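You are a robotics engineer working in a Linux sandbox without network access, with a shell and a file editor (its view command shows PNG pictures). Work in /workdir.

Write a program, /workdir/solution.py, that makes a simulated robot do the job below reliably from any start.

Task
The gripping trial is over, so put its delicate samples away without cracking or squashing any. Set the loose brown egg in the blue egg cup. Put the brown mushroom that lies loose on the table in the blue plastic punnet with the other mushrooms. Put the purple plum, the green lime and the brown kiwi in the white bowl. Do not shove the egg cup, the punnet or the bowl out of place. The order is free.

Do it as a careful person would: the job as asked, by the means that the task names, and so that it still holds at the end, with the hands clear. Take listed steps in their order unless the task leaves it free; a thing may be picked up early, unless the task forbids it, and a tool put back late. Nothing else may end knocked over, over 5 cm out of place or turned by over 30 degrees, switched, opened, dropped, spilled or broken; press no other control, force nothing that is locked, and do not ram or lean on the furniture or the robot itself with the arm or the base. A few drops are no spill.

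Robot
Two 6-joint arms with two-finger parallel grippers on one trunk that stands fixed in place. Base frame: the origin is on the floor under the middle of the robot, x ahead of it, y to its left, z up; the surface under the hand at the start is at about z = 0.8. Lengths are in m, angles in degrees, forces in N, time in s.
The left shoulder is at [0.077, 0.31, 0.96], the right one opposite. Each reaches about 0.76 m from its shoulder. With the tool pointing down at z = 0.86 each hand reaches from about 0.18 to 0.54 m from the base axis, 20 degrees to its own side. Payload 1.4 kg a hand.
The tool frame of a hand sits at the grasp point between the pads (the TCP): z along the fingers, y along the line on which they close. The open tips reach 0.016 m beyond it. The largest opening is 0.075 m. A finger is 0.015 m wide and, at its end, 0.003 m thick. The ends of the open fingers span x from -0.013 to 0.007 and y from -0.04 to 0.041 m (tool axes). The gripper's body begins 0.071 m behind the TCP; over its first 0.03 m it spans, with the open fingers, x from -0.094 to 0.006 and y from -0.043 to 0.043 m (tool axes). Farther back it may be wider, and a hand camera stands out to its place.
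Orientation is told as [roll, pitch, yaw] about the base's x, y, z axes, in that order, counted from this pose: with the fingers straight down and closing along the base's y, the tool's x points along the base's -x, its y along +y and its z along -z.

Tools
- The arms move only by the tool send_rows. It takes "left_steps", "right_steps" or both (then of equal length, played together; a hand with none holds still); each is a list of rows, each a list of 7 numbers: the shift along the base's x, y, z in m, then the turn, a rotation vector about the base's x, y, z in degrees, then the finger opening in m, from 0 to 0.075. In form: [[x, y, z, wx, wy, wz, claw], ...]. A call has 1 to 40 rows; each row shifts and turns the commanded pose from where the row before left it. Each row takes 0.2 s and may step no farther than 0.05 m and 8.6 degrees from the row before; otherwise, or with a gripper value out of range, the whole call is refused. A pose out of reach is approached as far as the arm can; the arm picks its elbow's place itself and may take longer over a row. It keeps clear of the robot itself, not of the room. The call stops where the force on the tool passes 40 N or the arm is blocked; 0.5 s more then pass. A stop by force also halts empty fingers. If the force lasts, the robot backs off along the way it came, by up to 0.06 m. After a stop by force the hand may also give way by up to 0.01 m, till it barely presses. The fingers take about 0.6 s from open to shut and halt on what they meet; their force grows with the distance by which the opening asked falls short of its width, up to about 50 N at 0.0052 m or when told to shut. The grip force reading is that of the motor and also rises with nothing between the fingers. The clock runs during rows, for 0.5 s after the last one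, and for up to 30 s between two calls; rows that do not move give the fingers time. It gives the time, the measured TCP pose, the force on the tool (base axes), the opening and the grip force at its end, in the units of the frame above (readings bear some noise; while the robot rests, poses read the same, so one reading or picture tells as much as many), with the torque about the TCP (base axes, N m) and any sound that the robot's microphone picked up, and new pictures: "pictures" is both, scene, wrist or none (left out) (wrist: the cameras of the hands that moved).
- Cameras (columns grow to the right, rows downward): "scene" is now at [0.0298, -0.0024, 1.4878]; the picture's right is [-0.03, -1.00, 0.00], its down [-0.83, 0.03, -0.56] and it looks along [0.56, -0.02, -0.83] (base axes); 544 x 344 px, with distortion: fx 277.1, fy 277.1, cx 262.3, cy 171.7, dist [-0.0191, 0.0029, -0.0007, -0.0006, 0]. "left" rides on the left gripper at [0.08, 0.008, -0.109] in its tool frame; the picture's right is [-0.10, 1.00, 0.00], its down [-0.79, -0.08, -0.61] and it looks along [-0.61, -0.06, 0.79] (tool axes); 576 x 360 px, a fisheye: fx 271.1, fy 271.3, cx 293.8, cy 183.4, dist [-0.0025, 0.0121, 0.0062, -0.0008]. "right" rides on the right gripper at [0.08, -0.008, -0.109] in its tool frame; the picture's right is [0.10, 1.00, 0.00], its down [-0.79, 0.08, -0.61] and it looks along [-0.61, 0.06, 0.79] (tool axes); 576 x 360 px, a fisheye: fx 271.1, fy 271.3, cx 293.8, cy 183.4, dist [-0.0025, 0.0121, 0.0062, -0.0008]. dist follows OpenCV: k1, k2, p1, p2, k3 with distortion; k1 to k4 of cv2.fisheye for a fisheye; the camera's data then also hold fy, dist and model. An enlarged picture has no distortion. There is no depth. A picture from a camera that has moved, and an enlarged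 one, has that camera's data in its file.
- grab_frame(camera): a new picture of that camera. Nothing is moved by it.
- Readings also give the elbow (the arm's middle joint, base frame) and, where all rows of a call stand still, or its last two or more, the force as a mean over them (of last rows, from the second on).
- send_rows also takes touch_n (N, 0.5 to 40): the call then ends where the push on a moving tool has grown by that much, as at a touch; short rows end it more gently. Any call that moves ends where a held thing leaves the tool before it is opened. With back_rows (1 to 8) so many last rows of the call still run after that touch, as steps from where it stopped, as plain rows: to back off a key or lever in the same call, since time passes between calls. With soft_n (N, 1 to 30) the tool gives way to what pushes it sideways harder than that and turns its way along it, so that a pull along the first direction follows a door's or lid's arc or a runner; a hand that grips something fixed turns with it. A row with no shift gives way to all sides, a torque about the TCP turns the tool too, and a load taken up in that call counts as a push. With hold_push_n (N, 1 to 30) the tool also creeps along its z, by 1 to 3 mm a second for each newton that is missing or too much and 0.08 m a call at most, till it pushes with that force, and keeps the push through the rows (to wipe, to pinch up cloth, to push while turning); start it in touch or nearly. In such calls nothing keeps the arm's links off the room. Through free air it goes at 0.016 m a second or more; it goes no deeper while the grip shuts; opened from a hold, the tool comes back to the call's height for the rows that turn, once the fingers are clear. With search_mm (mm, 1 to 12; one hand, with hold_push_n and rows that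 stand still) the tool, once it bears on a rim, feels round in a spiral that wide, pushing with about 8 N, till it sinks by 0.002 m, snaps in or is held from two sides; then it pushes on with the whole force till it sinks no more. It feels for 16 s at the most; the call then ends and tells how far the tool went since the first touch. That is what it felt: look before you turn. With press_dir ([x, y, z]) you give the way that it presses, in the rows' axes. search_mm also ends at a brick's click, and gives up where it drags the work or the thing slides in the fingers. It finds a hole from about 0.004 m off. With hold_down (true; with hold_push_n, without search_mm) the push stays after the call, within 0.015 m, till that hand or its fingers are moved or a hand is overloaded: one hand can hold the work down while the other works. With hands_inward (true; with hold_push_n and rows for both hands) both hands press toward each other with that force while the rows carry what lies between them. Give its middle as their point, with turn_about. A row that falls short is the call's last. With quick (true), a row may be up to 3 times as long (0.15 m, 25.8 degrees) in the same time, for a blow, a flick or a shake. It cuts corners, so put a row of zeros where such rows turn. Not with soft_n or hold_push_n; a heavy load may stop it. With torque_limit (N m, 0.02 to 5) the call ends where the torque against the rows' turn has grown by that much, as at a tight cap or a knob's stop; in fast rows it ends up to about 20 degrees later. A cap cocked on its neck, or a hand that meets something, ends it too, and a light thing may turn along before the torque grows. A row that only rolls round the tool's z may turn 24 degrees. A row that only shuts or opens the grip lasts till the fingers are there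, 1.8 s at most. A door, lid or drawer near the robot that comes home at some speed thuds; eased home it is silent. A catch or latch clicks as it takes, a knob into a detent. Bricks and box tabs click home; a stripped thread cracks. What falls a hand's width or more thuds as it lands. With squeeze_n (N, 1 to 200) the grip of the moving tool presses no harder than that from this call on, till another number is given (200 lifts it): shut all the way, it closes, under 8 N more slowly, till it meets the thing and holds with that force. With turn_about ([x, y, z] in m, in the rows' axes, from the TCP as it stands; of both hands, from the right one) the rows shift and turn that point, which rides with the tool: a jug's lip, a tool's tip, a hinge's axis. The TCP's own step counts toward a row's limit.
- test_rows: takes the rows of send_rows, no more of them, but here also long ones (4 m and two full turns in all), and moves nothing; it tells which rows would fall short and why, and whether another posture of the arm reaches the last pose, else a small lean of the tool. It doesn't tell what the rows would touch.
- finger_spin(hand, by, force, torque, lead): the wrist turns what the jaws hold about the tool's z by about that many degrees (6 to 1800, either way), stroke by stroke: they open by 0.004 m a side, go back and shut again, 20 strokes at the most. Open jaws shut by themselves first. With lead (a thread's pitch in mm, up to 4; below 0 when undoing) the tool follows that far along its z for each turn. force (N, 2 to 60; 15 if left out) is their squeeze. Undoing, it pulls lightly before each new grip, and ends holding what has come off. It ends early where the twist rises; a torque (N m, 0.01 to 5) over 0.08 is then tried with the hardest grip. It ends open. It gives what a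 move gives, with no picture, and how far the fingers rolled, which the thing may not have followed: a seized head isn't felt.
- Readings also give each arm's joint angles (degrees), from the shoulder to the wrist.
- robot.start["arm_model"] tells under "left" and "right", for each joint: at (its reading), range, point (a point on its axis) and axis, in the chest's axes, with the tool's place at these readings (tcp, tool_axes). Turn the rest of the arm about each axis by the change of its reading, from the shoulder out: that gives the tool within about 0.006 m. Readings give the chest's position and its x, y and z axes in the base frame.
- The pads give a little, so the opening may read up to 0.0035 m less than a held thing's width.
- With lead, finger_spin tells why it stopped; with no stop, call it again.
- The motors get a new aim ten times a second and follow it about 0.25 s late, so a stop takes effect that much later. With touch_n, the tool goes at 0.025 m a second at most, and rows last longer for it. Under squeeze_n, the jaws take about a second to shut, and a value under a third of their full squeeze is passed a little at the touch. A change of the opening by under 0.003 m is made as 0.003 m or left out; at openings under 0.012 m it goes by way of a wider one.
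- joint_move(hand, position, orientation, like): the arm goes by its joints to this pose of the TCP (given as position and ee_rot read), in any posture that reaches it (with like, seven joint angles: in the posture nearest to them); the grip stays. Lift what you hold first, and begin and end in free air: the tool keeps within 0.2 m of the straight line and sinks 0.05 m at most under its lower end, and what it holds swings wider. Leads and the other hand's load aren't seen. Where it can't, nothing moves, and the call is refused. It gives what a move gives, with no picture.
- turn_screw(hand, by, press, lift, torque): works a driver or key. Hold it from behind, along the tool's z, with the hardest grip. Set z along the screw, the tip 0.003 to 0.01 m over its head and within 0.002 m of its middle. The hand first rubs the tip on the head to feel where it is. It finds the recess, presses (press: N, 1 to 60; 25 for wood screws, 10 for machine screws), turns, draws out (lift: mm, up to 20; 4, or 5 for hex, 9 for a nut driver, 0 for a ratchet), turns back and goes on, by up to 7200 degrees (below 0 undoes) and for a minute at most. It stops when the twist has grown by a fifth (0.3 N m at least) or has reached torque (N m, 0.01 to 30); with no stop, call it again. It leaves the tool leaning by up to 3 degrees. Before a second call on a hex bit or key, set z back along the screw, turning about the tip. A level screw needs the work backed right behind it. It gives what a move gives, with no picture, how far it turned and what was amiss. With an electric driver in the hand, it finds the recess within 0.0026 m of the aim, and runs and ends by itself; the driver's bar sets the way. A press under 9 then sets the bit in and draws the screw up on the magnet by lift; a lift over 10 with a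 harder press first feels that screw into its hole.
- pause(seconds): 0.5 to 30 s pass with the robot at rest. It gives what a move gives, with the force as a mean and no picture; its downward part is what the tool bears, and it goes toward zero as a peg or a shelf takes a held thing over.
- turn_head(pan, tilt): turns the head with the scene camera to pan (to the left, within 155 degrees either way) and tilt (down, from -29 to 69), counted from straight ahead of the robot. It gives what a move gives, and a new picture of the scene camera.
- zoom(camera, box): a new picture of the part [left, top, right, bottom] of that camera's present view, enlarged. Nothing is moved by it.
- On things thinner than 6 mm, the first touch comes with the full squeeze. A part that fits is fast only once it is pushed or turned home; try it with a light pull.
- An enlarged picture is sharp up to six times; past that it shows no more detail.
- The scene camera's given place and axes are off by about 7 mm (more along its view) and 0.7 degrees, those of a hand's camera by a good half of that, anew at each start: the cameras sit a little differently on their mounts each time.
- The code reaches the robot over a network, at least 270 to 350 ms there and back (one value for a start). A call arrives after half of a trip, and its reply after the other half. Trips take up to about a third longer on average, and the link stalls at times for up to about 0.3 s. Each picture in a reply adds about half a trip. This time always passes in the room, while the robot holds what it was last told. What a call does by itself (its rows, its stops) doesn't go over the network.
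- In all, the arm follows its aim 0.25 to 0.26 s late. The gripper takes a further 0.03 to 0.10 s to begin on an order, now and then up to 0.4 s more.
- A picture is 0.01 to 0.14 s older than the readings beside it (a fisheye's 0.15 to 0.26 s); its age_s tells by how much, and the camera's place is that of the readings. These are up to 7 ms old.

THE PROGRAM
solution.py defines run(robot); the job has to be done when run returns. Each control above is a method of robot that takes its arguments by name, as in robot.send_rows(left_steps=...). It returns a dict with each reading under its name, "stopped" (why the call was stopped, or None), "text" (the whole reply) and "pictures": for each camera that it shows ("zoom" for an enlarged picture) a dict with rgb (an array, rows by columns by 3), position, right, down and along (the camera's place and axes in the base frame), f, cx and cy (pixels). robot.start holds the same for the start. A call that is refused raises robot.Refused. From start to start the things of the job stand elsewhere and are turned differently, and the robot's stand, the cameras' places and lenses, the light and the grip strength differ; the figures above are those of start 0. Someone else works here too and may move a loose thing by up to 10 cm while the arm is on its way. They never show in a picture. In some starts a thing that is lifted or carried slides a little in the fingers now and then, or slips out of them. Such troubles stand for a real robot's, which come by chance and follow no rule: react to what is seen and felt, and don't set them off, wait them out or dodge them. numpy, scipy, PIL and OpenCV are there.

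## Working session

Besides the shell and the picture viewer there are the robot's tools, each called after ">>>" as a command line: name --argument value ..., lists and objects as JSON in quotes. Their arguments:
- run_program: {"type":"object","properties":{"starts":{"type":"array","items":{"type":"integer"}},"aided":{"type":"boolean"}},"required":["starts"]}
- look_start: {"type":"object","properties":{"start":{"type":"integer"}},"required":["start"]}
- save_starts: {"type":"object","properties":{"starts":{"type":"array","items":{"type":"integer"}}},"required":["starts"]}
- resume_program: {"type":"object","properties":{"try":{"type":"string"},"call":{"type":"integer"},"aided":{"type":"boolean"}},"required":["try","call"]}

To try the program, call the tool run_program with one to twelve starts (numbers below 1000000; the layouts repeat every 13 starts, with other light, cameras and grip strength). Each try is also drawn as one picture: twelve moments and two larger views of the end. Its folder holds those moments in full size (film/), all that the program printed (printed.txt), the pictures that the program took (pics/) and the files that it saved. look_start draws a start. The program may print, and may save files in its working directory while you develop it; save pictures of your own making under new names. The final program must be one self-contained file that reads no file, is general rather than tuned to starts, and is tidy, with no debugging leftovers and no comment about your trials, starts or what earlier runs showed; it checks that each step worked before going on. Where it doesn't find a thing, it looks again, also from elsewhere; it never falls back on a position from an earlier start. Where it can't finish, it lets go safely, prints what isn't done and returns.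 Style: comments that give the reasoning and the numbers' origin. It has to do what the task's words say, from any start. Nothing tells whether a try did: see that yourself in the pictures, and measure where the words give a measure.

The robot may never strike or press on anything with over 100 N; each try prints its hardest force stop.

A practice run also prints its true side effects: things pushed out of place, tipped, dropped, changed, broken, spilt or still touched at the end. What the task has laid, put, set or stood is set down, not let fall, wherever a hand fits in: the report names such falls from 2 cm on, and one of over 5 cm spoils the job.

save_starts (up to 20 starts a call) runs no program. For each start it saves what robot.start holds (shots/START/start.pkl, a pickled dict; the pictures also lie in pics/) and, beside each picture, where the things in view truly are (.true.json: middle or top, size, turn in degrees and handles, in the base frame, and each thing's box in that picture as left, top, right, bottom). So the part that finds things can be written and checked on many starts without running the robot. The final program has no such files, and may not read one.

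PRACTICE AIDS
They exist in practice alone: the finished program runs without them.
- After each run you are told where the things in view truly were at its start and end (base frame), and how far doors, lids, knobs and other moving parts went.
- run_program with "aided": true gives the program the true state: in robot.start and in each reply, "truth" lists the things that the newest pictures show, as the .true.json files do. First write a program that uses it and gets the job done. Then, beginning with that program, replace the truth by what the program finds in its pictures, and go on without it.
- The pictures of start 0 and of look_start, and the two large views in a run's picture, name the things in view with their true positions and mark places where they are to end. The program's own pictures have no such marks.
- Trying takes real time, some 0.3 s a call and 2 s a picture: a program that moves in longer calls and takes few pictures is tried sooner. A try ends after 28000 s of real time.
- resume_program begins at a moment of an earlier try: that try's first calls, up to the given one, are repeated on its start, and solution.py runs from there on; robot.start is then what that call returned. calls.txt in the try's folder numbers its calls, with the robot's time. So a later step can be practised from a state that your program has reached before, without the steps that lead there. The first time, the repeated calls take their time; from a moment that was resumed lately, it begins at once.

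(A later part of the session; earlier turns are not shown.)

View /workdir/dev/m1.png

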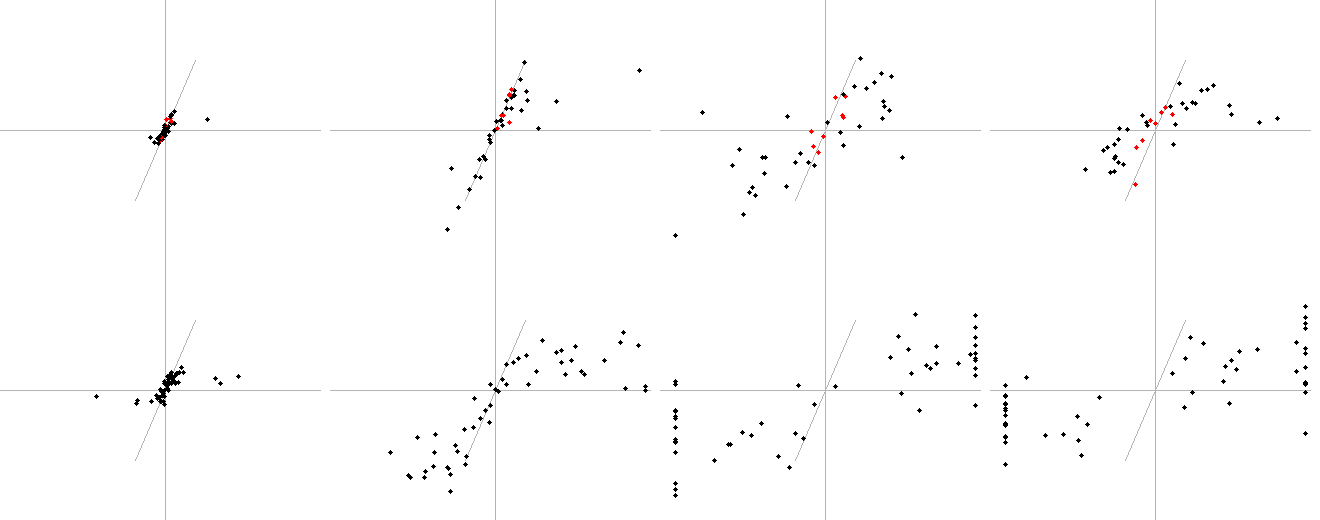

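```bash
cd /workdir; wc -l src/*.py dev/*.py; cat src/a_base.py; cat src/b_see.py
```

```text
   176 src/a_base.py
   381 src/b_see.py
   186 src/c_arm.py
   172 src/d_plan.py
   369 src/e_job.py
     4 dev/build.py
     7 dev/cal1.py
    10 dev/calls.py
    22 dev/col.py
    17 dev/fr.py
    10 dev/fr2.py
     9 dev/fr3.py
    46 dev/kin.py
    54 dev/lib.py
    15 dev/ls.py
    10 dev/mont.py
    43 dev/mountfit.py
    35 dev/plan0.py
    71 dev/pnp.py
    32 dev/shapes.py
  1284 dev/sol.py
     7 dev/t.py
    17 dev/t2.py
    77 dev/tail.py
    18 dev/tint.py
    11 dev/tint2.py
  3083 total
"""Put the egg in its cup, the loose mushroom in the punnet and the three fruits in the bowl.

The scene camera finds everything by colour, and known shapes are fitted to the outlines.  Grasps and
set-down poses are chosen on a height map of the table.  The hand camera measures each thing and each
vessel again from close by, because the scene camera is only good to about a centimetre and things may
be moved.  The arms cannot feel forces as small as those that shove a bowl, so all is done by sight.
"""
from dataclasses import dataclass, field, replace

import cv2
import numpy as np
from scipy import ndimage
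from scipy.optimize import linear_sum_assignment
from scipy.spatial.transform import Rotation

TABLE = 0.8                       # height of the table top, from the task
UP = np.array([0.0, 0.0, 1.0])
DOWN = np.diag([-1.0, 1.0, -1.0])  # the tool's axes (columns) at roll = pitch = yaw = 0
OPEN = 0.075                      # the largest opening

EGG, MUSHROOM, PLUM, LIME, KIWI = "egg", "mushroom", "plum", "lime", "kiwi"
CUP, PUNNET, BOWL = "egg cup", "punnet", "bowl"
FILLING = "mushroom in the punnet"
VESSELS = (PUNNET, BOWL, CUP)
HOME = {KIWI: BOWL, LIME: BOWL, PLUM: BOWL, MUSHROOM: PUNNET, EGG: CUP}


def unit(v):
    v = np.asarray(v, float)
    return v / np.linalg.norm(v, axis=-1, keepdims=True)


def turn(vector):
    """Rotation matrix of a rotation vector in radians."""
    return cv2.Rodrigues(np.asarray(vector, float))[0]


def turn_between(a, b):
    """Rotation vector in degrees that takes the axes a to the axes b."""
    return Rotation.from_matrix(b @ np.swapaxes(a, -1, -2)).as_rotvec(degrees=True)


def length(v):
    return np.linalg.norm(v, axis=-1)


def orientations(headings, pitches, rolls=(0,)):
    """Tool axes for all combinations (degrees).  The camera trails the heading; a pitch over 0 swings
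    the fingers forward and the camera down; a roll tilts the line on which the fingers close."""
    grid = np.stack(np.meshgrid(headings, rolls, np.negative(pitches)), -1).reshape(-1, 3)
    return Rotation.from_euler("ZXY", grid, degrees=True).as_matrix() @ DOWN


# ---------------------------------------------------------------------------------------------------
# Shapes: clouds of surface points.  All sizes (m) are measured on the things themselves.
# ---------------------------------------------------------------------------------------------------

def ovoid(radii, step, power=2.0, taper=0.0):
    """A rounded body about its middle; power > 2 makes it barrel-like, taper thins its +x end."""
    count = int(4 * np.pi * np.mean(radii) ** 2 / step ** 2)
    x = np.linspace(-1, 1, count)
    around = np.arange(count) * np.pi * (3 - np.sqrt(5))
    ring = np.sqrt(1 - x ** 2)
    p = np.stack([x, ring * np.cos(around), ring * np.sin(around)], 1)
    p /= ((np.abs(x) ** power + ring ** power) ** (1 / power))[:, None]
    p[:, 1:] *= 1 - taper * p[:, :1]
    return p * radii


def resample(line, step):
    """Points about `step` apart along a polyline, its corners included."""
    line = np.asarray(line, float)
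    parts = [np.linspace(a, b, max(1, int(np.ceil(np.linalg.norm(b - a) / step))), endpoint=False)
             for a, b in zip(line, line[1:])]
    return np.vstack(parts + [line[-1:]])


def lathe(profile, step, core=(0.0, 0.0)):
    """A profile of (radius, height) swept round a point, or round a rectangle of half sides `core`."""
    rings = []
    for radius, height in resample(profile, step):
        around = np.linspace(0, 2 * np.pi, 4 * int(2 + 1.6 * radius / step) + 1) + 1e-6
        way = np.stack([np.cos(around), np.sin(around)], 1)
        ring = resample(radius * way + np.sign(way) * core, step)
        rings.append(np.column_stack([ring, np.full(len(ring), height)]))
    return np.vstack(rings)


def mushroom_shape(step):
    stem = lathe([(0.0, -0.026), (0.009, -0.026), (0.009, -0.010)], step)
    return np.vstack([ovoid(RADII[MUSHROOM], step), stem])


# Half sizes along a thing's own x (its long axis), y and z.  A mushroom's origin is its cap's middle.
RADII = {EGG: (0.0285, 0.0215, 0.0215), MUSHROOM: (0.0243, 0.0243, 0.0125), PLUM: (0.0235, 0.0220, 0.0270),
         LIME: (0.0290, 0.0245, 0.0235), KIWI: (0.0325, 0.0260, 0.0235), FILLING: (0.021, 0.021, 0.019)}
# Height of a thing's origin over the table when it rests there; a vessel's origin is under its foot.
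REST = {EGG: 0.0200, MUSHROOM: 0.0260, PLUM: 0.0270, LIME: 0.0235, KIWI: 0.0235, FILLING: 0.021,
        CUP: 0.0, PUNNET: 0.0, BOWL: 0.0}
PUNNET_CORE = (0.050, 0.075)
# Vessels as (radius, height), up the outside to the rim and down the inside.
PROFILE = {
    CUP: [(0.0205, 0.0), (0.021, 0.003), (0.0105, 0.016), (0.0105, 0.025), (0.018, 0.029), (0.0228, 0.036),
          (0.025, 0.061), (0.0238, 0.062), (0.0225, 0.061), (0.020, 0.040), (0.010, 0.034), (0.0, 0.034)],
    BOWL: [(0.033, 0.0), (0.033, 0.006), (0.047, 0.014), (0.060, 0.029), (0.070, 0.049), (0.0748, 0.066),
           (0.073, 0.068), (0.071, 0.066), (0.066, 0.049), (0.056, 0.031), (0.044, 0.018), (0.030, 0.011),
           (0.0, 0.011)],
    PUNNET: [(0.005, 0.0), (0.011, 0.046), (0.015, 0.046), (0.015, 0.050), (0.009, 0.050), (0.003, 0.003)],
}
SHAPES = {
    EGG: lambda step: ovoid(RADII[EGG], step, taper=0.11),
    MUSHROOM: mushroom_shape,
    PLUM: lambda step: ovoid(RADII[PLUM], step),
    LIME: lambda step: ovoid(RADII[LIME], step),
    KIWI: lambda step: ovoid(RADII[KIWI], step, power=2.4),
    FILLING: lambda step: ovoid(RADII[FILLING], step),
    CUP: lambda step: lathe(PROFILE[CUP], step),
    BOWL: lambda step: lathe(PROFILE[BOWL], step),
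    PUNNET: lambda step: lathe(PROFILE[PUNNET], step, PUNNET_CORE),
}
DENSE = {name: shape(0.0015) for name, shape in SHAPES.items()}   # for the height map
SPARSE = {name: shape(0.007) for name, shape in SHAPES.items()}   # for clearances
# What shows in a thing's own colour: not the mushroom's white stem.
COLOURED = {**{name: shape(0.0025) for name, shape in SHAPES.items()}, MUSHROOM: ovoid(RADII[MUSHROOM], 0.002),
            BOWL: SHAPES[BOWL](0.006), PUNNET: SHAPES[PUNNET](0.007)}


@dataclass
class Thing:
    name: str
    position: np.ndarray
    axes: np.ndarray = field(default_factory=lambda: np.eye(3))
    outlines: tuple = ()   # its sightings at this place, newest first

    def points(self, clouds):
        return self.position + clouds[self.name] @ self.axes.T

    def out_of(self, position, axes):
        """The thing in the base frame, if it is now given in a frame with this pose."""
        return Thing(self.name, position + axes @ self.position, axes @ self.axes)

    def into(self, position, axes):
        """The thing in a frame with this pose."""
        return Thing(self.name, (self.position - position) @ axes, axes.T @ self.axes)


# A finger is a wedge.  Rows: z in the tool frame, x of its back edge, its thickness outwards.
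FINGER = np.array([(0.0133, -0.0060, 0.0026), (0.0, -0.0173, 0.0045), (-0.020, -0.0300, 0.0094),
                   (-0.035, -0.0395, 0.0163), (-0.050, -0.075, 0.028), (-0.064, -0.098, 0.035)])
FINGER_FRONT = 0.007   # x of the straight edge, on the camera's side
FINGER_TIP = 0.016     # z of its rounded end


def finger_edges(opening, side, step, rows=FINGER):
    """A finger's four long edges: front inner, front outer, back inner, back outer."""
    z, back, thick = resample(rows, step).T
    front, inner = np.full_like(z, FINGER_FRONT), np.full_like(z, opening / 2)
    return [np.stack([x, side * y, z], 1) for x in (front, back) for y in (inner, inner + thick)]


def hand_shape(opening):
    """Surface points of the hand in the tool frame: fingers, camera on its stalk, body and wrist."""
    parts = []
    for side in (1, -1):
        edges = finger_edges(opening, side, 0.010, np.vstack([(FINGER_TIP, *FINGER[0, 1:]), FINGER[1:]]))
        parts += edges + [(edges[1] + edges[3]) / 2]
    for middle, radii, step in (((0.087, 0, -0.118), (0.019, 0.026, 0.019), 0.014),
                                ((-0.044, 0, -0.080), (0.058, 0.050, 0.016), 0.028),
                                ((-0.044, 0, -0.180), (0.060, 0.060, 0.060), 0.040)):
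        parts.append(middle + ovoid(radii, step))
    parts.append(resample([(-0.01, 0, -0.118), (0.07, 0, -0.118)], 0.012))
    return np.vstack(parts)


class Setback(Exception):
    """A step did not work out; the job goes on from a fresh look at the table."""


# ---------------------------------------------------------------------------------------------------
# Seeing
# ---------------------------------------------------------------------------------------------------

# Colours are told as logarithms (brightness, red/green, green/blue) less those of the table's wood.
# That takes out the light and the camera's cast, and leaves a shadow with nearly the wood's own hue.
WOOD = np.array([4.5, 0.20, 0.28])   # a first guess, which each picture improves
TINT = {EGG: (0.20, 0.16, 0.03), MUSHROOM: (-0.45, 0.18, 0.09), KIWI: (-0.55, 0.13, 0.38),
        LIME: (-0.30, -0.28, 0.80), PLUM: (-0.55, 0.42, -0.39), FILLING: (-0.45, 0.18, 0.09)}
TINT_SPREAD = {EGG: (0.22, 0.05, 0.05), MUSHROOM: (0.25, 0.05, 0.06), KIWI: (0.40, 0.05, 0.10),
               LIME: (0.45, 0.12, 0.30), PLUM: (0.40, 0.14, 0.12), FILLING: (0.5, 0.1, 0.15)}


@dataclass
class Outline:
    """Rays from a camera that graze a thing, and how far the edge may be off (radians)."""
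    origin: np.ndarray
    rays: np.ndarray
    blur: float


@dataclass
class Lump:
    """A round part of a mask: the pixel at its middle and the radius of its largest circle in pixels."""
    mask: np.ndarray
    middle: np.ndarray
    radius: float


def disc(radius):
    size = 2 * max(1, round(radius)) + 1
    return cv2.getStructuringElement(cv2.MORPH_ELLIPSE, (size, size))


def gap_to(mask):
    """Each pixel's distance from the mask."""
    return cv2.distanceTransform((~mask).astype(np.uint8), cv2.DIST_L2, 5)


def cleaned(mask, radius):
    """The mask without specks, cracks and holes (highlights, the white inside of the cup)."""
    mask = cv2.morphologyEx(mask.astype(np.uint8), cv2.MORPH_OPEN, disc(1))
    return ndimage.binary_fill_holes(cv2.morphologyEx(mask, cv2.MORPH_CLOSE, disc(radius)))


def main_parts(mask, share):
    """The connected parts of a mask that have at least this share of the largest one's area."""
    labels, _ = ndimage.label(mask)
    sizes = np.bincount(labels[mask], minlength=1)
    return mask & (sizes >= share * sizes.max())[labels]


class Picture:
    """A picture with its camera's geometry and its colours relative to the wood.

    A hand camera's place is taken from where the arm is believed to be, not from its raw readings.
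    """

    def __init__(self, data, wood=WOOD, arm=None):
        self.data, self.arm = data, arm
        self.size = data["rgb"].shape[:2]
        self.f, self.centre = data["f"], np.array([data["cx"], data["cy"]])
        self.fisheye = data.get("model") == "fisheye"
        dist = list(data.get("dist", [0, 0]))
        # Radial distortion as a polynomial; the tangential part stays under half a pixel.
        self.bend = (dist[:4] if self.fisheye else dist[:2])[::-1] + [1.0]
        self.locate()
        # Blurring tames the grain; adding 6 keeps the grain of black parts from looking like colour.
        self.blur = 0.6 + self.f / 1500
        logs = np.log(cv2.GaussianBlur(data["rgb"].astype(np.float32), (0, 0), self.blur) + 6)
        colour = np.dstack([logs.mean(2), logs[..., 0] - logs[..., 1], logs[..., 1] - logs[..., 2]])
        self.wood = self.wood_colour(colour, wood)
        self.light, self.red, self.yellow = np.moveaxis(colour - self.wood, 2, 0)
        self.hand = np.zeros(self.size, bool) if arm is None else self.hand_mask()

    def locate(self):
        self.origin = np.array(self.data["position"])
        self.axes = np.array([self.data["right"], self.data["down"], self.data["along"]])
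        if arm := self.arm:
            self.origin = arm.position + arm.twist @ (self.origin - arm.read_position) + arm.axes @ arm.mount
            self.axes = self.axes @ arm.twist.T

    def pixels(self, points):
        c = (np.asarray(points) - self.origin) @ self.axes.T
        off = np.hypot(c[..., 0], c[..., 1]) + 1e-9
        r = np.arctan2(off, c[..., 2]) if self.fisheye else off / np.maximum(c[..., 2], 0.2 * off)
        r = r * np.polyval(self.bend, np.minimum(r, 1.5) ** 2)
        return self.centre + self.f * c[..., :2] * (r / off)[..., None]

    def rays(self, pixels):
        p = (np.asarray(pixels, float) - self.centre) / self.f
        r = bent = length(p)[..., None] + 1e-9
        for _ in range(5):
            r = bent / np.polyval(self.bend, r ** 2)
        theta = r if self.fisheye else np.arctan(r)
        return np.concatenate([p / bent * np.sin(theta), np.cos(theta)], -1) @ self.axes

    def on_level(self, pixels, height):
        """Where the pixels' rays meet a level plane (far away for rays that do not descend)."""
        rays = self.rays(pixels)
        return self.origin + rays * (height - self.origin[2]) / np.minimum(rays[..., 2:], -0.02)

    def scale(self, point):
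        """Pixels per metre at a point."""
        way = np.asarray(point) - self.origin
        return self.f / (length(way) if self.fisheye else max(way @ self.axes[2], 0.03))

    def shows(self, points):
        """Which of the points lie in the frame and are not hidden by the hand."""
        u, v = self.pixels(points).round().astype(int).T
        inside = (u >= 0) & (u < self.size[1]) & (v >= 0) & (v < self.size[0])
        return inside & ~self.hand[v * inside, u * inside]

    def wood_colour(self, colour, guess):
        """The commonest hue near the guess among the pixels that look at the table in front of the robot."""
        v, u = np.mgrid[0:self.size[0]:4, 0:self.size[1]:4]
        spot = self.on_level(np.stack([u, v], -1), TABLE)
        sample = colour[v, u][(spot[..., 0] > 0.25) & (spot[..., 0] < 0.8) & (np.abs(spot[..., 1]) < 0.6)]
        wood = guess
        for window in (0.12, 0.08, 0.05):
            near = sample[(np.abs(sample[:, 1:] - wood[1:]) < window).all(1)]
            if len(near) < 0.04 * u.size:
                return guess
            wood = np.median(near[near[:, 0] >= np.percentile(near[:, 0], 30)], 0)
        return wood

    def cover(self, points):
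        """Mask of the convex body with these surface points."""
        corners = cv2.convexHull(np.clip(self.pixels(points), -3000, 3000).round().astype(np.int32))
        return cv2.fillConvexPoly(np.zeros(self.size, np.uint8), corners, 1).astype(bool)

    def hand_mask(self):
        arm = self.arm
        parts = [np.vstack(finger_edges(arm.opening, side, 0.005, FINGER[i:i + 2]))
                 for side in (1, -1) for i in range(len(FINGER) - 1)]
        parts.append(np.array([(x, y, -0.058) for x in (FINGER_FRONT, -0.098) for y in np.linspace(-0.07, 0.07, 9)]))
        return np.any([self.cover(arm.position + part @ arm.axes.T) for part in parts], 0)

    def blue(self):
        # Blue plastic lies near (-0.75, -0.75); the bluest wall or floor stays above a sum of -0.75.
        return (self.red + self.yellow < -0.8) & (self.yellow < -0.4) & ~self.hand

    def white(self):
        # The bowl lies near (-0.15, -0.17) and is bright; shadows that come near that hue are dark.
        return (self.red < -0.06) & (self.yellow < -0.06) & (self.light > -0.15) & ~self.blue() & ~self.hand

    def produce(self):
        # Egg, mushroom, kiwi and plum are redder than wood by 0.13 or more: the edge is at half that.
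        # The lime is greener than the yellow mat behind the things, and less bright.
        green = (self.yellow - 2 * self.red - 0.5 * np.maximum(self.light, 0) > 0.55) & (self.yellow > 0.05)
        brown = self.red + 0.12 * np.abs(self.yellow) * (self.red > 0.02) > 0.08
        return (brown | green) & ~self.hand

    def bare(self):
        """Wood, lit or in shadow."""
        return (np.abs(self.red + 0.02) < 0.09) & (np.abs(self.yellow + 0.02) < 0.14) & (self.light > -1.2)

    def lumps(self, mask, least):
        """Split a mask into round lumps of at least this radius in pixels, also where they touch.

        Each lump grows from the deepest point that is left.
        """
        mask = cleaned(mask, self.f / 300)
        labels, _ = ndimage.label(mask)
        left = gap_to(~np.pad(mask, 1))[1:-1, 1:-1].copy()
        v, u = np.indices(self.size, np.float32)
        seeds = []
        while len(seeds) < 24 and left.max() >= least:
            row, column = np.unravel_index(left.argmax(), self.size)
            radius, own = float(left[row, column]), labels == labels[row, column]
            gap = np.hypot(u - column, v - row) - radius
            left[own & (gap < 0.2 * radius + 0.6 * left)] = 0
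            seeds.append((np.where(own & (gap < 0.8 * radius), gap, np.inf), np.array([column, row]), radius))
        nearest = np.min([gap for gap, _, _ in seeds] + [np.full(self.size, 1e9)], 0)
        return [Lump(gap == nearest, middle, radius) for gap, middle, radius in seeds]

    def tint_misfit(self, mask, name):
        """How unlike the named thing's colour a lump is, in squared standard deviations."""
        tint = np.array([np.median(channel[mask]) for channel in (self.light, self.red, self.yellow)])
        return float((((tint - TINT[name]) / TINT_SPREAD[name]) ** 2).sum())

    def outline(self, mask, hidden=False):
        """The mask's true edge: not where the hand, the frame or something hidden cuts it, nor its dents."""
        if mask.sum() < 20:
            return None
        contours, _ = cv2.findContours(mask.astype(np.uint8), cv2.RETR_EXTERNAL, cv2.CHAIN_APPROX_NONE)
        edge = np.vstack(contours)[:, 0]
        # The edge runs half a pixel outside the middles of the mask's last pixels.
        rays = self.rays(edge + 0.5 * unit(edge - edge.mean(0) + 1e-6))
        convex = graze(rays, rays)[0] > -2.0 / self.f
        cut = gap_to(np.pad((self.hand | hidden)[1:-1, 1:-1], 1, constant_values=True)) <= 2 + self.f / 110
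        kept = convex & ~cut[edge[:, 1], edge[:, 0]]
        count = round(80 * kept.mean())
        if count < 12:
            return None
        return Outline(self.origin, rays[kept][np.linspace(0, kept.sum() - 1, count).astype(int)], self.blur / self.f)


def assign(costs, limit):
    """The cheapest pairing of rows with columns, as {row: column}; no pair may cost more than the limit."""
    costs = np.array(costs, float)
    if not costs.size:
        return {}
    pairs = zip(*linear_sum_assignment(np.minimum(costs, limit)))
    return {row: column for row, column in pairs if costs[row, column] < limit}


def recognise(picture, things, gate):
    """Outlines of those things that show within `gate` metres of where they are expected, by name."""
    things = [thing for thing in things if picture.shows(thing.points(SPARSE)).mean() > 0.2]
    distance = {thing.name: length(thing.position - picture.origin) for thing in things}
    masks = {}

    round_ones = [thing for thing in things if thing.name in TINT]
    if round_ones:
        radii = [picture.scale(thing.position) * np.median(RADII[thing.name]) for thing in round_ones]
        lumps = picture.lumps(picture.produce(), max(3, 0.45 * min(radii)))
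        # Besides its colour and place, a lump's size tells; a half hidden one may look much smaller.
        costs = [[picture.tint_misfit(lump.mask, thing.name) / 4
                  + 9 * (length(lump.middle - picture.pixels(thing.position)) / picture.scale(thing.position)
                         / gate) ** 2
                  + (np.log(lump.radius / radius) / (0.15 if lump.radius > radius else 0.3)) ** 2
                  for lump in lumps] for thing, radius in zip(round_ones, radii)]
        masks = {round_ones[i].name: lumps[j].mask for i, j in assign(costs, 16).items()}

    # Cup and punnet share one colour: each blue pixel goes to the one that is expected nearer to it.
    vessels = {thing.name: thing for thing in things if thing.name in VESSELS}
    gaps = {name: gap_to(picture.cover(thing.points(COLOURED))) / picture.scale(thing.position)
            for name, thing in vessels.items()}
    blue = cleaned(picture.blue(), picture.f / 300)
    for name, gap in gaps.items():
        if name != BOWL:
            nearest = np.min([gaps[other] for other in gaps if other != BOWL], 0)
            masks[name] = main_parts(blue & (gap == nearest) & (gap < gate), 0.15)
        elif picture.origin[2] > TABLE + 0.13:   # from lower down the white wall is behind it
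            masks[name] = main_parts(cleaned(picture.white(), picture.f / 300) & (gap < gate), 0.15)

    outlines = {}
    for name, mask in masks.items():
        if name in (CUP, PUNNET):
            hidden = blue & ~mask
        else:
            hidden = np.any([masks[other] for other in masks if distance[other] < distance[name]]
                            + [np.zeros_like(mask)], 0)
        if name != FILLING and (outline := picture.outline(mask, hidden)):
            outlines[name] = outline
    return outlines


def graze(rays, body):
    """How far each ray passes outside the silhouette of a convex body (points told from the rays' origin).

    Also gives the silhouette's outward normal and the point on the ray there.
    """
    middle = unit(body.mean(0))
    across = unit(np.cross(middle, np.eye(3)[np.abs(middle).argmin()]))
    flat = body @ np.stack([across, np.cross(middle, across)], 1) / np.maximum(body @ middle, 1e-3)[:, None]
    first = body[cv2.convexHull(flat.astype(np.float32), returnPoints=False)[:, 0]]
    second = np.roll(first, -1, 0)
    normals = unit(np.cross(second, first) + 1e-15)
    side = (rays @ normals.T).argmax(1)
    first, second, normals = first[side], second[side], normals[side]
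    before, after = length(np.cross(rays, first)), length(np.cross(rays, second))
    depth = (length(first) * after + length(second) * before + 1e-12) / (before + after + 1e-12)
    return depth * (rays * normals).sum(1), normals, depth[:, None] * rays


@dataclass
class Fit:
    things: list
    misses: list          # for each thing, the median miss of its newest outline (m)
    shift: np.ndarray     # how the camera had to be moved
    twist: np.ndarray     # and turned about the pivot
    cost: float


def fit(things, spreads, pivot=np.zeros(3), camera_spread=np.zeros(6)):
    """Move and turn things, and the camera, until their shapes fill their outlines (robust Gauss-Newton).

    A spread says how far a guess may be off along and about the base's axes (m, radians).  The newest
    outlines are all from the one camera.  Older ones may be offset, so they only tell how a thing is turned.
    """
    # Each row of unknowns is a shift, a turn and a swell: an edge may be found a little outside or inside.
    rows = [[*camera_spread, 0.0]] + [[*spread, 0.0] for spread in spreads]
    links = []
    for i, thing in enumerate(things, 1):
        for age, outline in enumerate(thing.outlines):
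            noise = 0.0003 + 0.7 * outline.blur * length(thing.position - outline.origin)
            links.append((i, len(rows) if age else 0, len(rows), outline, noise))
            rows.append([0.015 * bool(age)] * 3 + [0.0] * 3 + [noise])
    spread = np.array(rows)
    x = np.zeros_like(spread)   # in units of the spreads

    def posed(i, change):
        thing = things[i - 1]
        return replace(thing, position=thing.position + change[i, :3], axes=turn(change[i, 3:6]) @ thing.axes)

    for coarse in [*np.geomspace(0.012, 0.0005, 14), 0, 0, 0, 0]:
        change = x * spread
        slopes, misses, weights, medians, cost = [], [], [], [], 0.0
        for i, camera, own, outline, noise in links:
            thing, twist, centre = posed(i, change), turn(change[camera, 3:6]), pivot + change[camera, :3]
            origin = centre + twist @ (outline.origin - pivot)
            miss, normal, place = graze(outline.rays @ twist.T, thing.points(COLOURED) - origin)
            miss = miss - change[own, 6]
            slope = np.zeros((len(miss), *x.shape))
            slope[:, i, :6] = -np.hstack([normal, np.cross(origin + place - thing.position, normal)])
            slope[:, camera, :6] = np.hstack([normal, np.cross(origin + place - centre, normal)])
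            slope[:, own, 6] = -1
            # Cauchy's loss lets stray parts of an edge go; about five neighbouring rays share one error.
            tolerance = max(coarse, noise)
            stray = 1 + (miss / (1.5 * tolerance)) ** 2
            slopes.append((slope * spread).reshape(len(miss), -1))
            misses.append(miss)
            weights.append(1 / (5 * tolerance ** 2 * stray))
            cost += 1.5 ** 2 / 5 * np.log(stray).sum()
            if camera == 0:
                medians.append(float(np.median(np.abs(miss))))
        # The same loss on the things' places lets one go that has been moved, rather than the camera.
        trust = np.ones_like(x)
        trust[1:len(things) + 1, :2] = 1 / (1 + (x[1:len(things) + 1, :2] ** 2).sum(1, keepdims=True) / 4)
        slope, miss, weight = np.vstack(slopes), np.concatenate(misses), np.concatenate(weights)
        normal_matrix = slope.T @ (weight[:, None] * slope) + np.diag(trust.ravel())
        x -= np.linalg.solve(normal_matrix, slope.T @ (weight * miss) + (trust * x).ravel()).reshape(x.shape)
    change = x * spread
    return Fit([posed(i + 1, change) for i in range(len(things))], medians, change[0, :3], turn(change[0, 3:6]),
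               cost + (trust * x ** 2).sum())


def resting_spread(name, across):
    """Spread of a thing that rests on the table: it can slide, and swing round unless it is round."""
    swing = {CUP: 0.0, BOWL: 0.0, MUSHROOM: 0.0, PUNNET: 0.08}.get(name, 0.4)
    tip = 0.0 if name in VESSELS else 0.1
    return np.array([across, across, 0.0003 if name in VESSELS else 0.001, tip, tip, swing])


def best_lie(thing, across):
    """Fit a thing from each way that it can lie on the table, and return the best Fit."""
    level = [(heading, 0, 0.0) for heading in range(0, 180, 45)]
    lies = {KIWI: level, LIME: level, PUNNET: [(heading, 0, 0.0) for heading in range(0, 180, 15)],
            # An egg lies with its thin end dipping by about 10 degrees, unless it leans on something.
            EGG: [(heading, dip, doubt) for heading in range(0, 360, 45)
                  for dip, doubt in ((10, 0.0), (45, 6.0), (-40, 6.0))],
            PLUM: [(0, 0, 0.0)] + [(heading, 90, 4.0) for heading in range(0, 180, 45)],
            MUSHROOM: [(0, 0, 0.0)] + [(heading, 65, 6.0) for heading in range(0, 360, 45)]}
    fits = []
    for heading, dip, doubt in lies.get(thing.name, [(0, 0, 0.0)]):
        axes = Rotation.from_euler("ZY", [heading, dip], degrees=True).as_matrix()
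        height = TABLE - (SPARSE[thing.name] @ axes[2]).min()
        spread = resting_spread(thing.name, across)
        if doubt:
            spread[2:] = 0.002, 0.3, 0.3, 0.4
        result = fit([replace(thing, position=np.array([*thing.position[:2], height]), axes=axes)], [spread])
        fits.append(replace(result, cost=result.cost + doubt))
    return min(fits, key=lambda result: result.cost)


def camera_mount(picture, arm):
    """How far a hand camera sits from its given place (tool axes), found from the fingers' outlines.

    The score is the contrast across the expected outline: the fingers are darker than their background.
    """
    def contrast(shifts):
        total = -0.01 * ((shifts / 0.004) ** 2).sum(1)   # the mounts vary by about 4 mm
        for side in (1, -1):
            _, outer, inner, _ = finger_edges(arm.opening, side, 0.003, FINGER[:4])
            rim = np.vstack([outer[::-1], resample([(FINGER_FRONT, *inner[0, 1:]), inner[0]], 0.003)[:-1], inner])
            pixels = picture.pixels(arm.position + (rim - shifts[:, None]) @ arm.axes.T)
            outward = unit(np.gradient(pixels, axis=1)[..., ::-1] * [-side, side])
            outside, inside = (ndimage.map_coordinates(picture.light, (pixels + way * outward).T[::-1], order=1)
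                               for way in (1.5, -1.5))
            total = total + np.tanh((outside - inside) / 0.6).mean(0) / 2
        return total

    best = np.zeros(3)
    for step, reach in ((0.0015, 8), (0.0005, 3), (0.0002, 2)):
        shifts = best + step * (np.indices([2 * reach + 1] * 3).reshape(3, -1).T - reach)
        best = shifts[contrast(shifts).argmax()]
    return best
```

```bash
cd /workdir; cat src/c_arm.py
```

```text
# ---------------------------------------------------------------------------------------------------
# Moving
# ---------------------------------------------------------------------------------------------------

ROW_TIME = 0.2
FAST, CARRY, SLOW = 0.20, 0.11, 0.05   # top speeds in m/s: empty, loaded, and close to things
TURN_RATE = 190                        # degrees that count as one metre; keeps FAST rows under 8.6 degrees
SQUEEZE = 4.0                          # N: holds the kiwi's weight several times over, and soft food dents at 7
TILT_DOUBT = 0.07                      # radians by which the hand may be turned unnoticed, about the TCP


class Kinematics:
    """Closed-form joints of an arm: a turn, three parallel hinges, a sideways hinge and a roll."""

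    def __init__(self, model, chest):
        point, axis = np.array(model["point"]) + chest, np.array(model["axis"])
        wrist = point[6] + axis[6] * ((point[5] - point[6]) @ axis[6])
        self.base = np.array([*point[0, :2], point[1, 2]])
        self.offset = length(point[1, :2] - point[0, :2])
        self.upper, self.fore = length(point[3] - point[1]), length(point[4] - point[3])
        self.neck = length(wrist - point[4])
        self.tool = np.array(model["tool_axes"]) @ (np.array(model["tcp"]) + chest - wrist)
        # The elbow's reading where the arm is stretched.
        self.kink = model["at"][3] - np.degrees(np.arccos(unit(point[3] - point[1]) @ unit(point[4] - point[3])))
        # An elbow bent by 20 degrees leaves 8 mm of reach to spare; the turn is kept to the front.
        low, high = np.array(model["range"], float).T
        self.low = np.array([-100, low[1], self.kink + 20, low[4], low[5] - 90, low[6]])
        self.high = np.array([100, high[1], high[3], high[4], high[5] - 90, high[6]])

    def joints(self, position, axes):
        wrist = position - axes @ self.tool - self.base
        swing = np.arctan2(wrist[..., 1], wrist[..., 0])
        out = np.stack([np.cos(swing), np.sin(swing), 0 * swing], -1)
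        x, z = axes[..., 0], axes[..., 2]
        side = np.arcsin(np.clip((z * np.cross(UP, out)).sum(-1), -1, 1))
        lean = np.arctan2((z * out).sum(-1), z[..., 2]) % (2 * np.pi)
        far = length(wrist[..., :2]) - self.offset - self.neck * np.sin(lean)
        high = wrist[..., 2] - self.neck * np.cos(lean)
        cosine = (far ** 2 + high ** 2 - self.upper ** 2 - self.fore ** 2) / (2 * self.upper * self.fore)
        bend = np.arccos(np.clip(cosine, -1, 1))
        shoulder = np.arctan2(far, high) - np.arctan2(self.fore * np.sin(bend), self.upper + self.fore * np.cos(bend))
        unrolled = np.cos(lean)[..., None] * out - np.sin(lean)[..., None] * UP
        roll = np.arctan2((x * np.cross(z, unrolled)).sum(-1), (x * unrolled).sum(-1))
        elbow = bend + np.radians(self.kink)
        return np.degrees(np.stack([swing, shoulder, elbow, lean - shoulder - elbow, side, roll], -1))

    def poses(self, joints):
        swing, shoulder, elbow, pitch, side, roll = np.radians(joints).T[..., None]
        out = np.hstack([np.cos(swing), np.sin(swing), 0 * swing])

        def leaning(angle):
            return np.sin(angle) * out + np.cos(angle) * UP

        lean = shoulder + elbow + pitch
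        wrist = (self.base + self.offset * out + self.upper * leaning(shoulder)
                 + self.fore * leaning(shoulder + elbow - np.radians(self.kink)) + self.neck * leaning(lean))
        z, unrolled = np.cos(side) * leaning(lean) + np.sin(side) * np.cross(UP, out), leaning(lean + np.pi / 2)
        x = np.cos(roll) * unrolled + np.sin(roll) * np.cross(z, unrolled)
        axes = np.stack([x, np.cross(z, x), z], -1)
        return wrist + axes @ self.tool, axes


class Arm:
    """One arm.  `position` and `axes` are where the tool is believed to be: the readings, corrected by
    the `shift` and `twist` that its camera has last found."""

    def __init__(self, robot, side):
        self.robot, self.side, self.sign = robot, side, 1 if side == "left" else -1
        self.kinematics = Kinematics(robot.start["arm_model"][side], np.array(robot.start["chest position"]))
        self.shift, self.twist, self.mount = np.zeros(3), np.eye(3), np.zeros(3)
        self.located_at = None   # the reading at which shift and twist were found
        self.claw = OPEN
        self.held = None         # the Thing between the fingers, in the tool frame
        self.parked = False
        self.read(robot.start)
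        picture = Picture(robot.start["pictures"][side], arm=self)
        self.mount, self.wood = camera_mount(picture, self), picture.wood

    def read(self, reply):
        self.read_position = np.array(reply[f"{self.side}_position"])
        self.read_axes = Rotation.from_euler("xyz", reply[f"{self.side}_ee_rot"], degrees=True).as_matrix() @ DOWN
        self.opening = reply[f"{self.side}_opening"]

    @property
    def position(self):
        return self.read_position + self.shift

    @property
    def axes(self):
        return self.twist @ self.read_axes

    def joints(self, position, axes):
        return self.kinematics.joints(position - self.shift, self.twist.T @ axes)

    def slack(self, position, axes):
        """Degrees that the tightest joint has left at these poses."""
        joints = self.joints(position, axes)
        return np.minimum(joints - self.kinematics.low, self.kinematics.high - joints).min(-1)

    def doubt(self):
        """Spread of the believed pose.  It grows on the way from where the camera last found the hand, up to
        the scene camera's error plus the arm's (12 mm), and the task's 2 to 6 degrees."""
        share = 1.0
        if self.located_at is not None:
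            position, axes = self.located_at
            way = length(self.read_position - position) + length(turn_between(axes, self.read_axes)) / TURN_RATE
            share = min(0.7, 0.2 + way)
        return share * np.array([0.012, 0.012, 0.008, 0.06, 0.06, 0.06])

    def shape(self):
        """Points of the hand and of what it holds, in the tool frame."""
        hand = hand_shape(self.opening)
        return hand if self.held is None else np.vstack([hand, self.held.points(SPARSE)])

    def send(self, rows, **options):
        for first in range(0, len(rows), 40):
            steps = [[*map(float, row), float(self.claw)] for row in rows[first:first + 40]]
            self.parked = False
            reply = self.robot.send_rows(**{f"{self.side}_steps": steps}, **options)
            self.read(reply)
            # Every sample is over 35 mm thick, so fingers that are closer than 25 mm have lost it.
            if self.held is not None and self.opening < 0.025:
                name, self.held = self.held.name, None
                raise Setback(f"the {name} slipped out of the fingers")
            if reply["stopped"]:
                raise Setback(f"the {self.side} arm stopped: {reply['stopped']}")

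    def follow(self, positions, axes, speed):
        """Go along a finely sampled path from the present pose, easing in and out.

        The rows are steps from the pose that is read, so the droop of the soft joints drops out.
        """
        way = np.maximum(length(np.diff(positions, axis=0)), length(turn_between(axes[:-1], axes[1:])) / TURN_RATE)
        way = np.concatenate([[0], np.cumsum(way + 1e-9)])
        t = np.linspace(0, 1, 2 + int(1.5 * way[-1] / (speed * ROW_TIME)))   # the easing peaks at 1.5 times the mean
        picks = np.interp(t * t * (3 - 2 * t) * way[-1], way, np.arange(len(way))).round().astype(int)
        positions, axes = positions[picks], self.twist.T @ axes[picks]
        self.send(np.hstack([np.diff(positions, axis=0), turn_between(axes[:-1], axes[1:])]))

    def line(self, position, axes=None, speed=SLOW):
        t = np.linspace(0, 1, 400)[:, None]
        turning = turn_between(self.axes, self.axes if axes is None else axes)
        self.follow(self.position + t * (position - self.position),
                    Rotation.from_rotvec(t * turning, degrees=True).as_matrix() @ self.axes, speed)

    def settle(self, position, axes, within):
        """Go to a nearby pose, and make up for what the joints' friction leaves of the way."""
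        self.line(position, axes)
        for _ in range(3):
            if length(position - self.position) < within:
                return
            self.line(position)
        if length(position - self.position) > 0.008:
            raise Setback(f"the {self.side} hand does not get to its place")

    def height_over(self, level, axes):
        """The TCP's height at which all of the hand and its load stays above a level."""
        shape = self.shape()
        return level - (axes[..., 2, :] @ shape.T - TILT_DOUBT * length(shape)).min(-1)

    def rise(self, level):
        missing = self.height_over(level, self.axes) - self.position[2]
        if missing > 0.008:
            self.line(self.position + missing * UP, speed=CARRY if self.held is None else SLOW)

    def travel(self, position, axes, level):
        """Go to a far pose by the joints, so that it stays in reach, and pass over all that is below the level."""
        self.rise(level)
        start, goal = self.joints(self.position, self.axes), self.joints(position, axes)
        positions, turned = self.kinematics.poses(np.linspace(start, goal, 800))
        positions, turned = positions + self.shift, self.twist @ turned
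        lift = np.maximum(self.height_over(level, turned) - positions[:, 2], 0)
        positions[:, 2] += np.maximum(lift - np.linspace(lift[0], lift[-1], len(lift)), 0)
        self.follow(positions, turned, FAST if self.held is None else CARRY)

    def park(self, level):
        """Swing out to the side, where the arm hides nothing of the table from the head."""
        if not self.parked:
            self.travel(np.array([0.25, 0.6 * self.sign, 0.98]), orientations([50 * self.sign], [0])[0], level)
            self.parked = True

    def fingers(self, claw):
        self.claw = claw
        self.send(np.zeros((1, 6)), squeeze_n=SQUEEZE)
```

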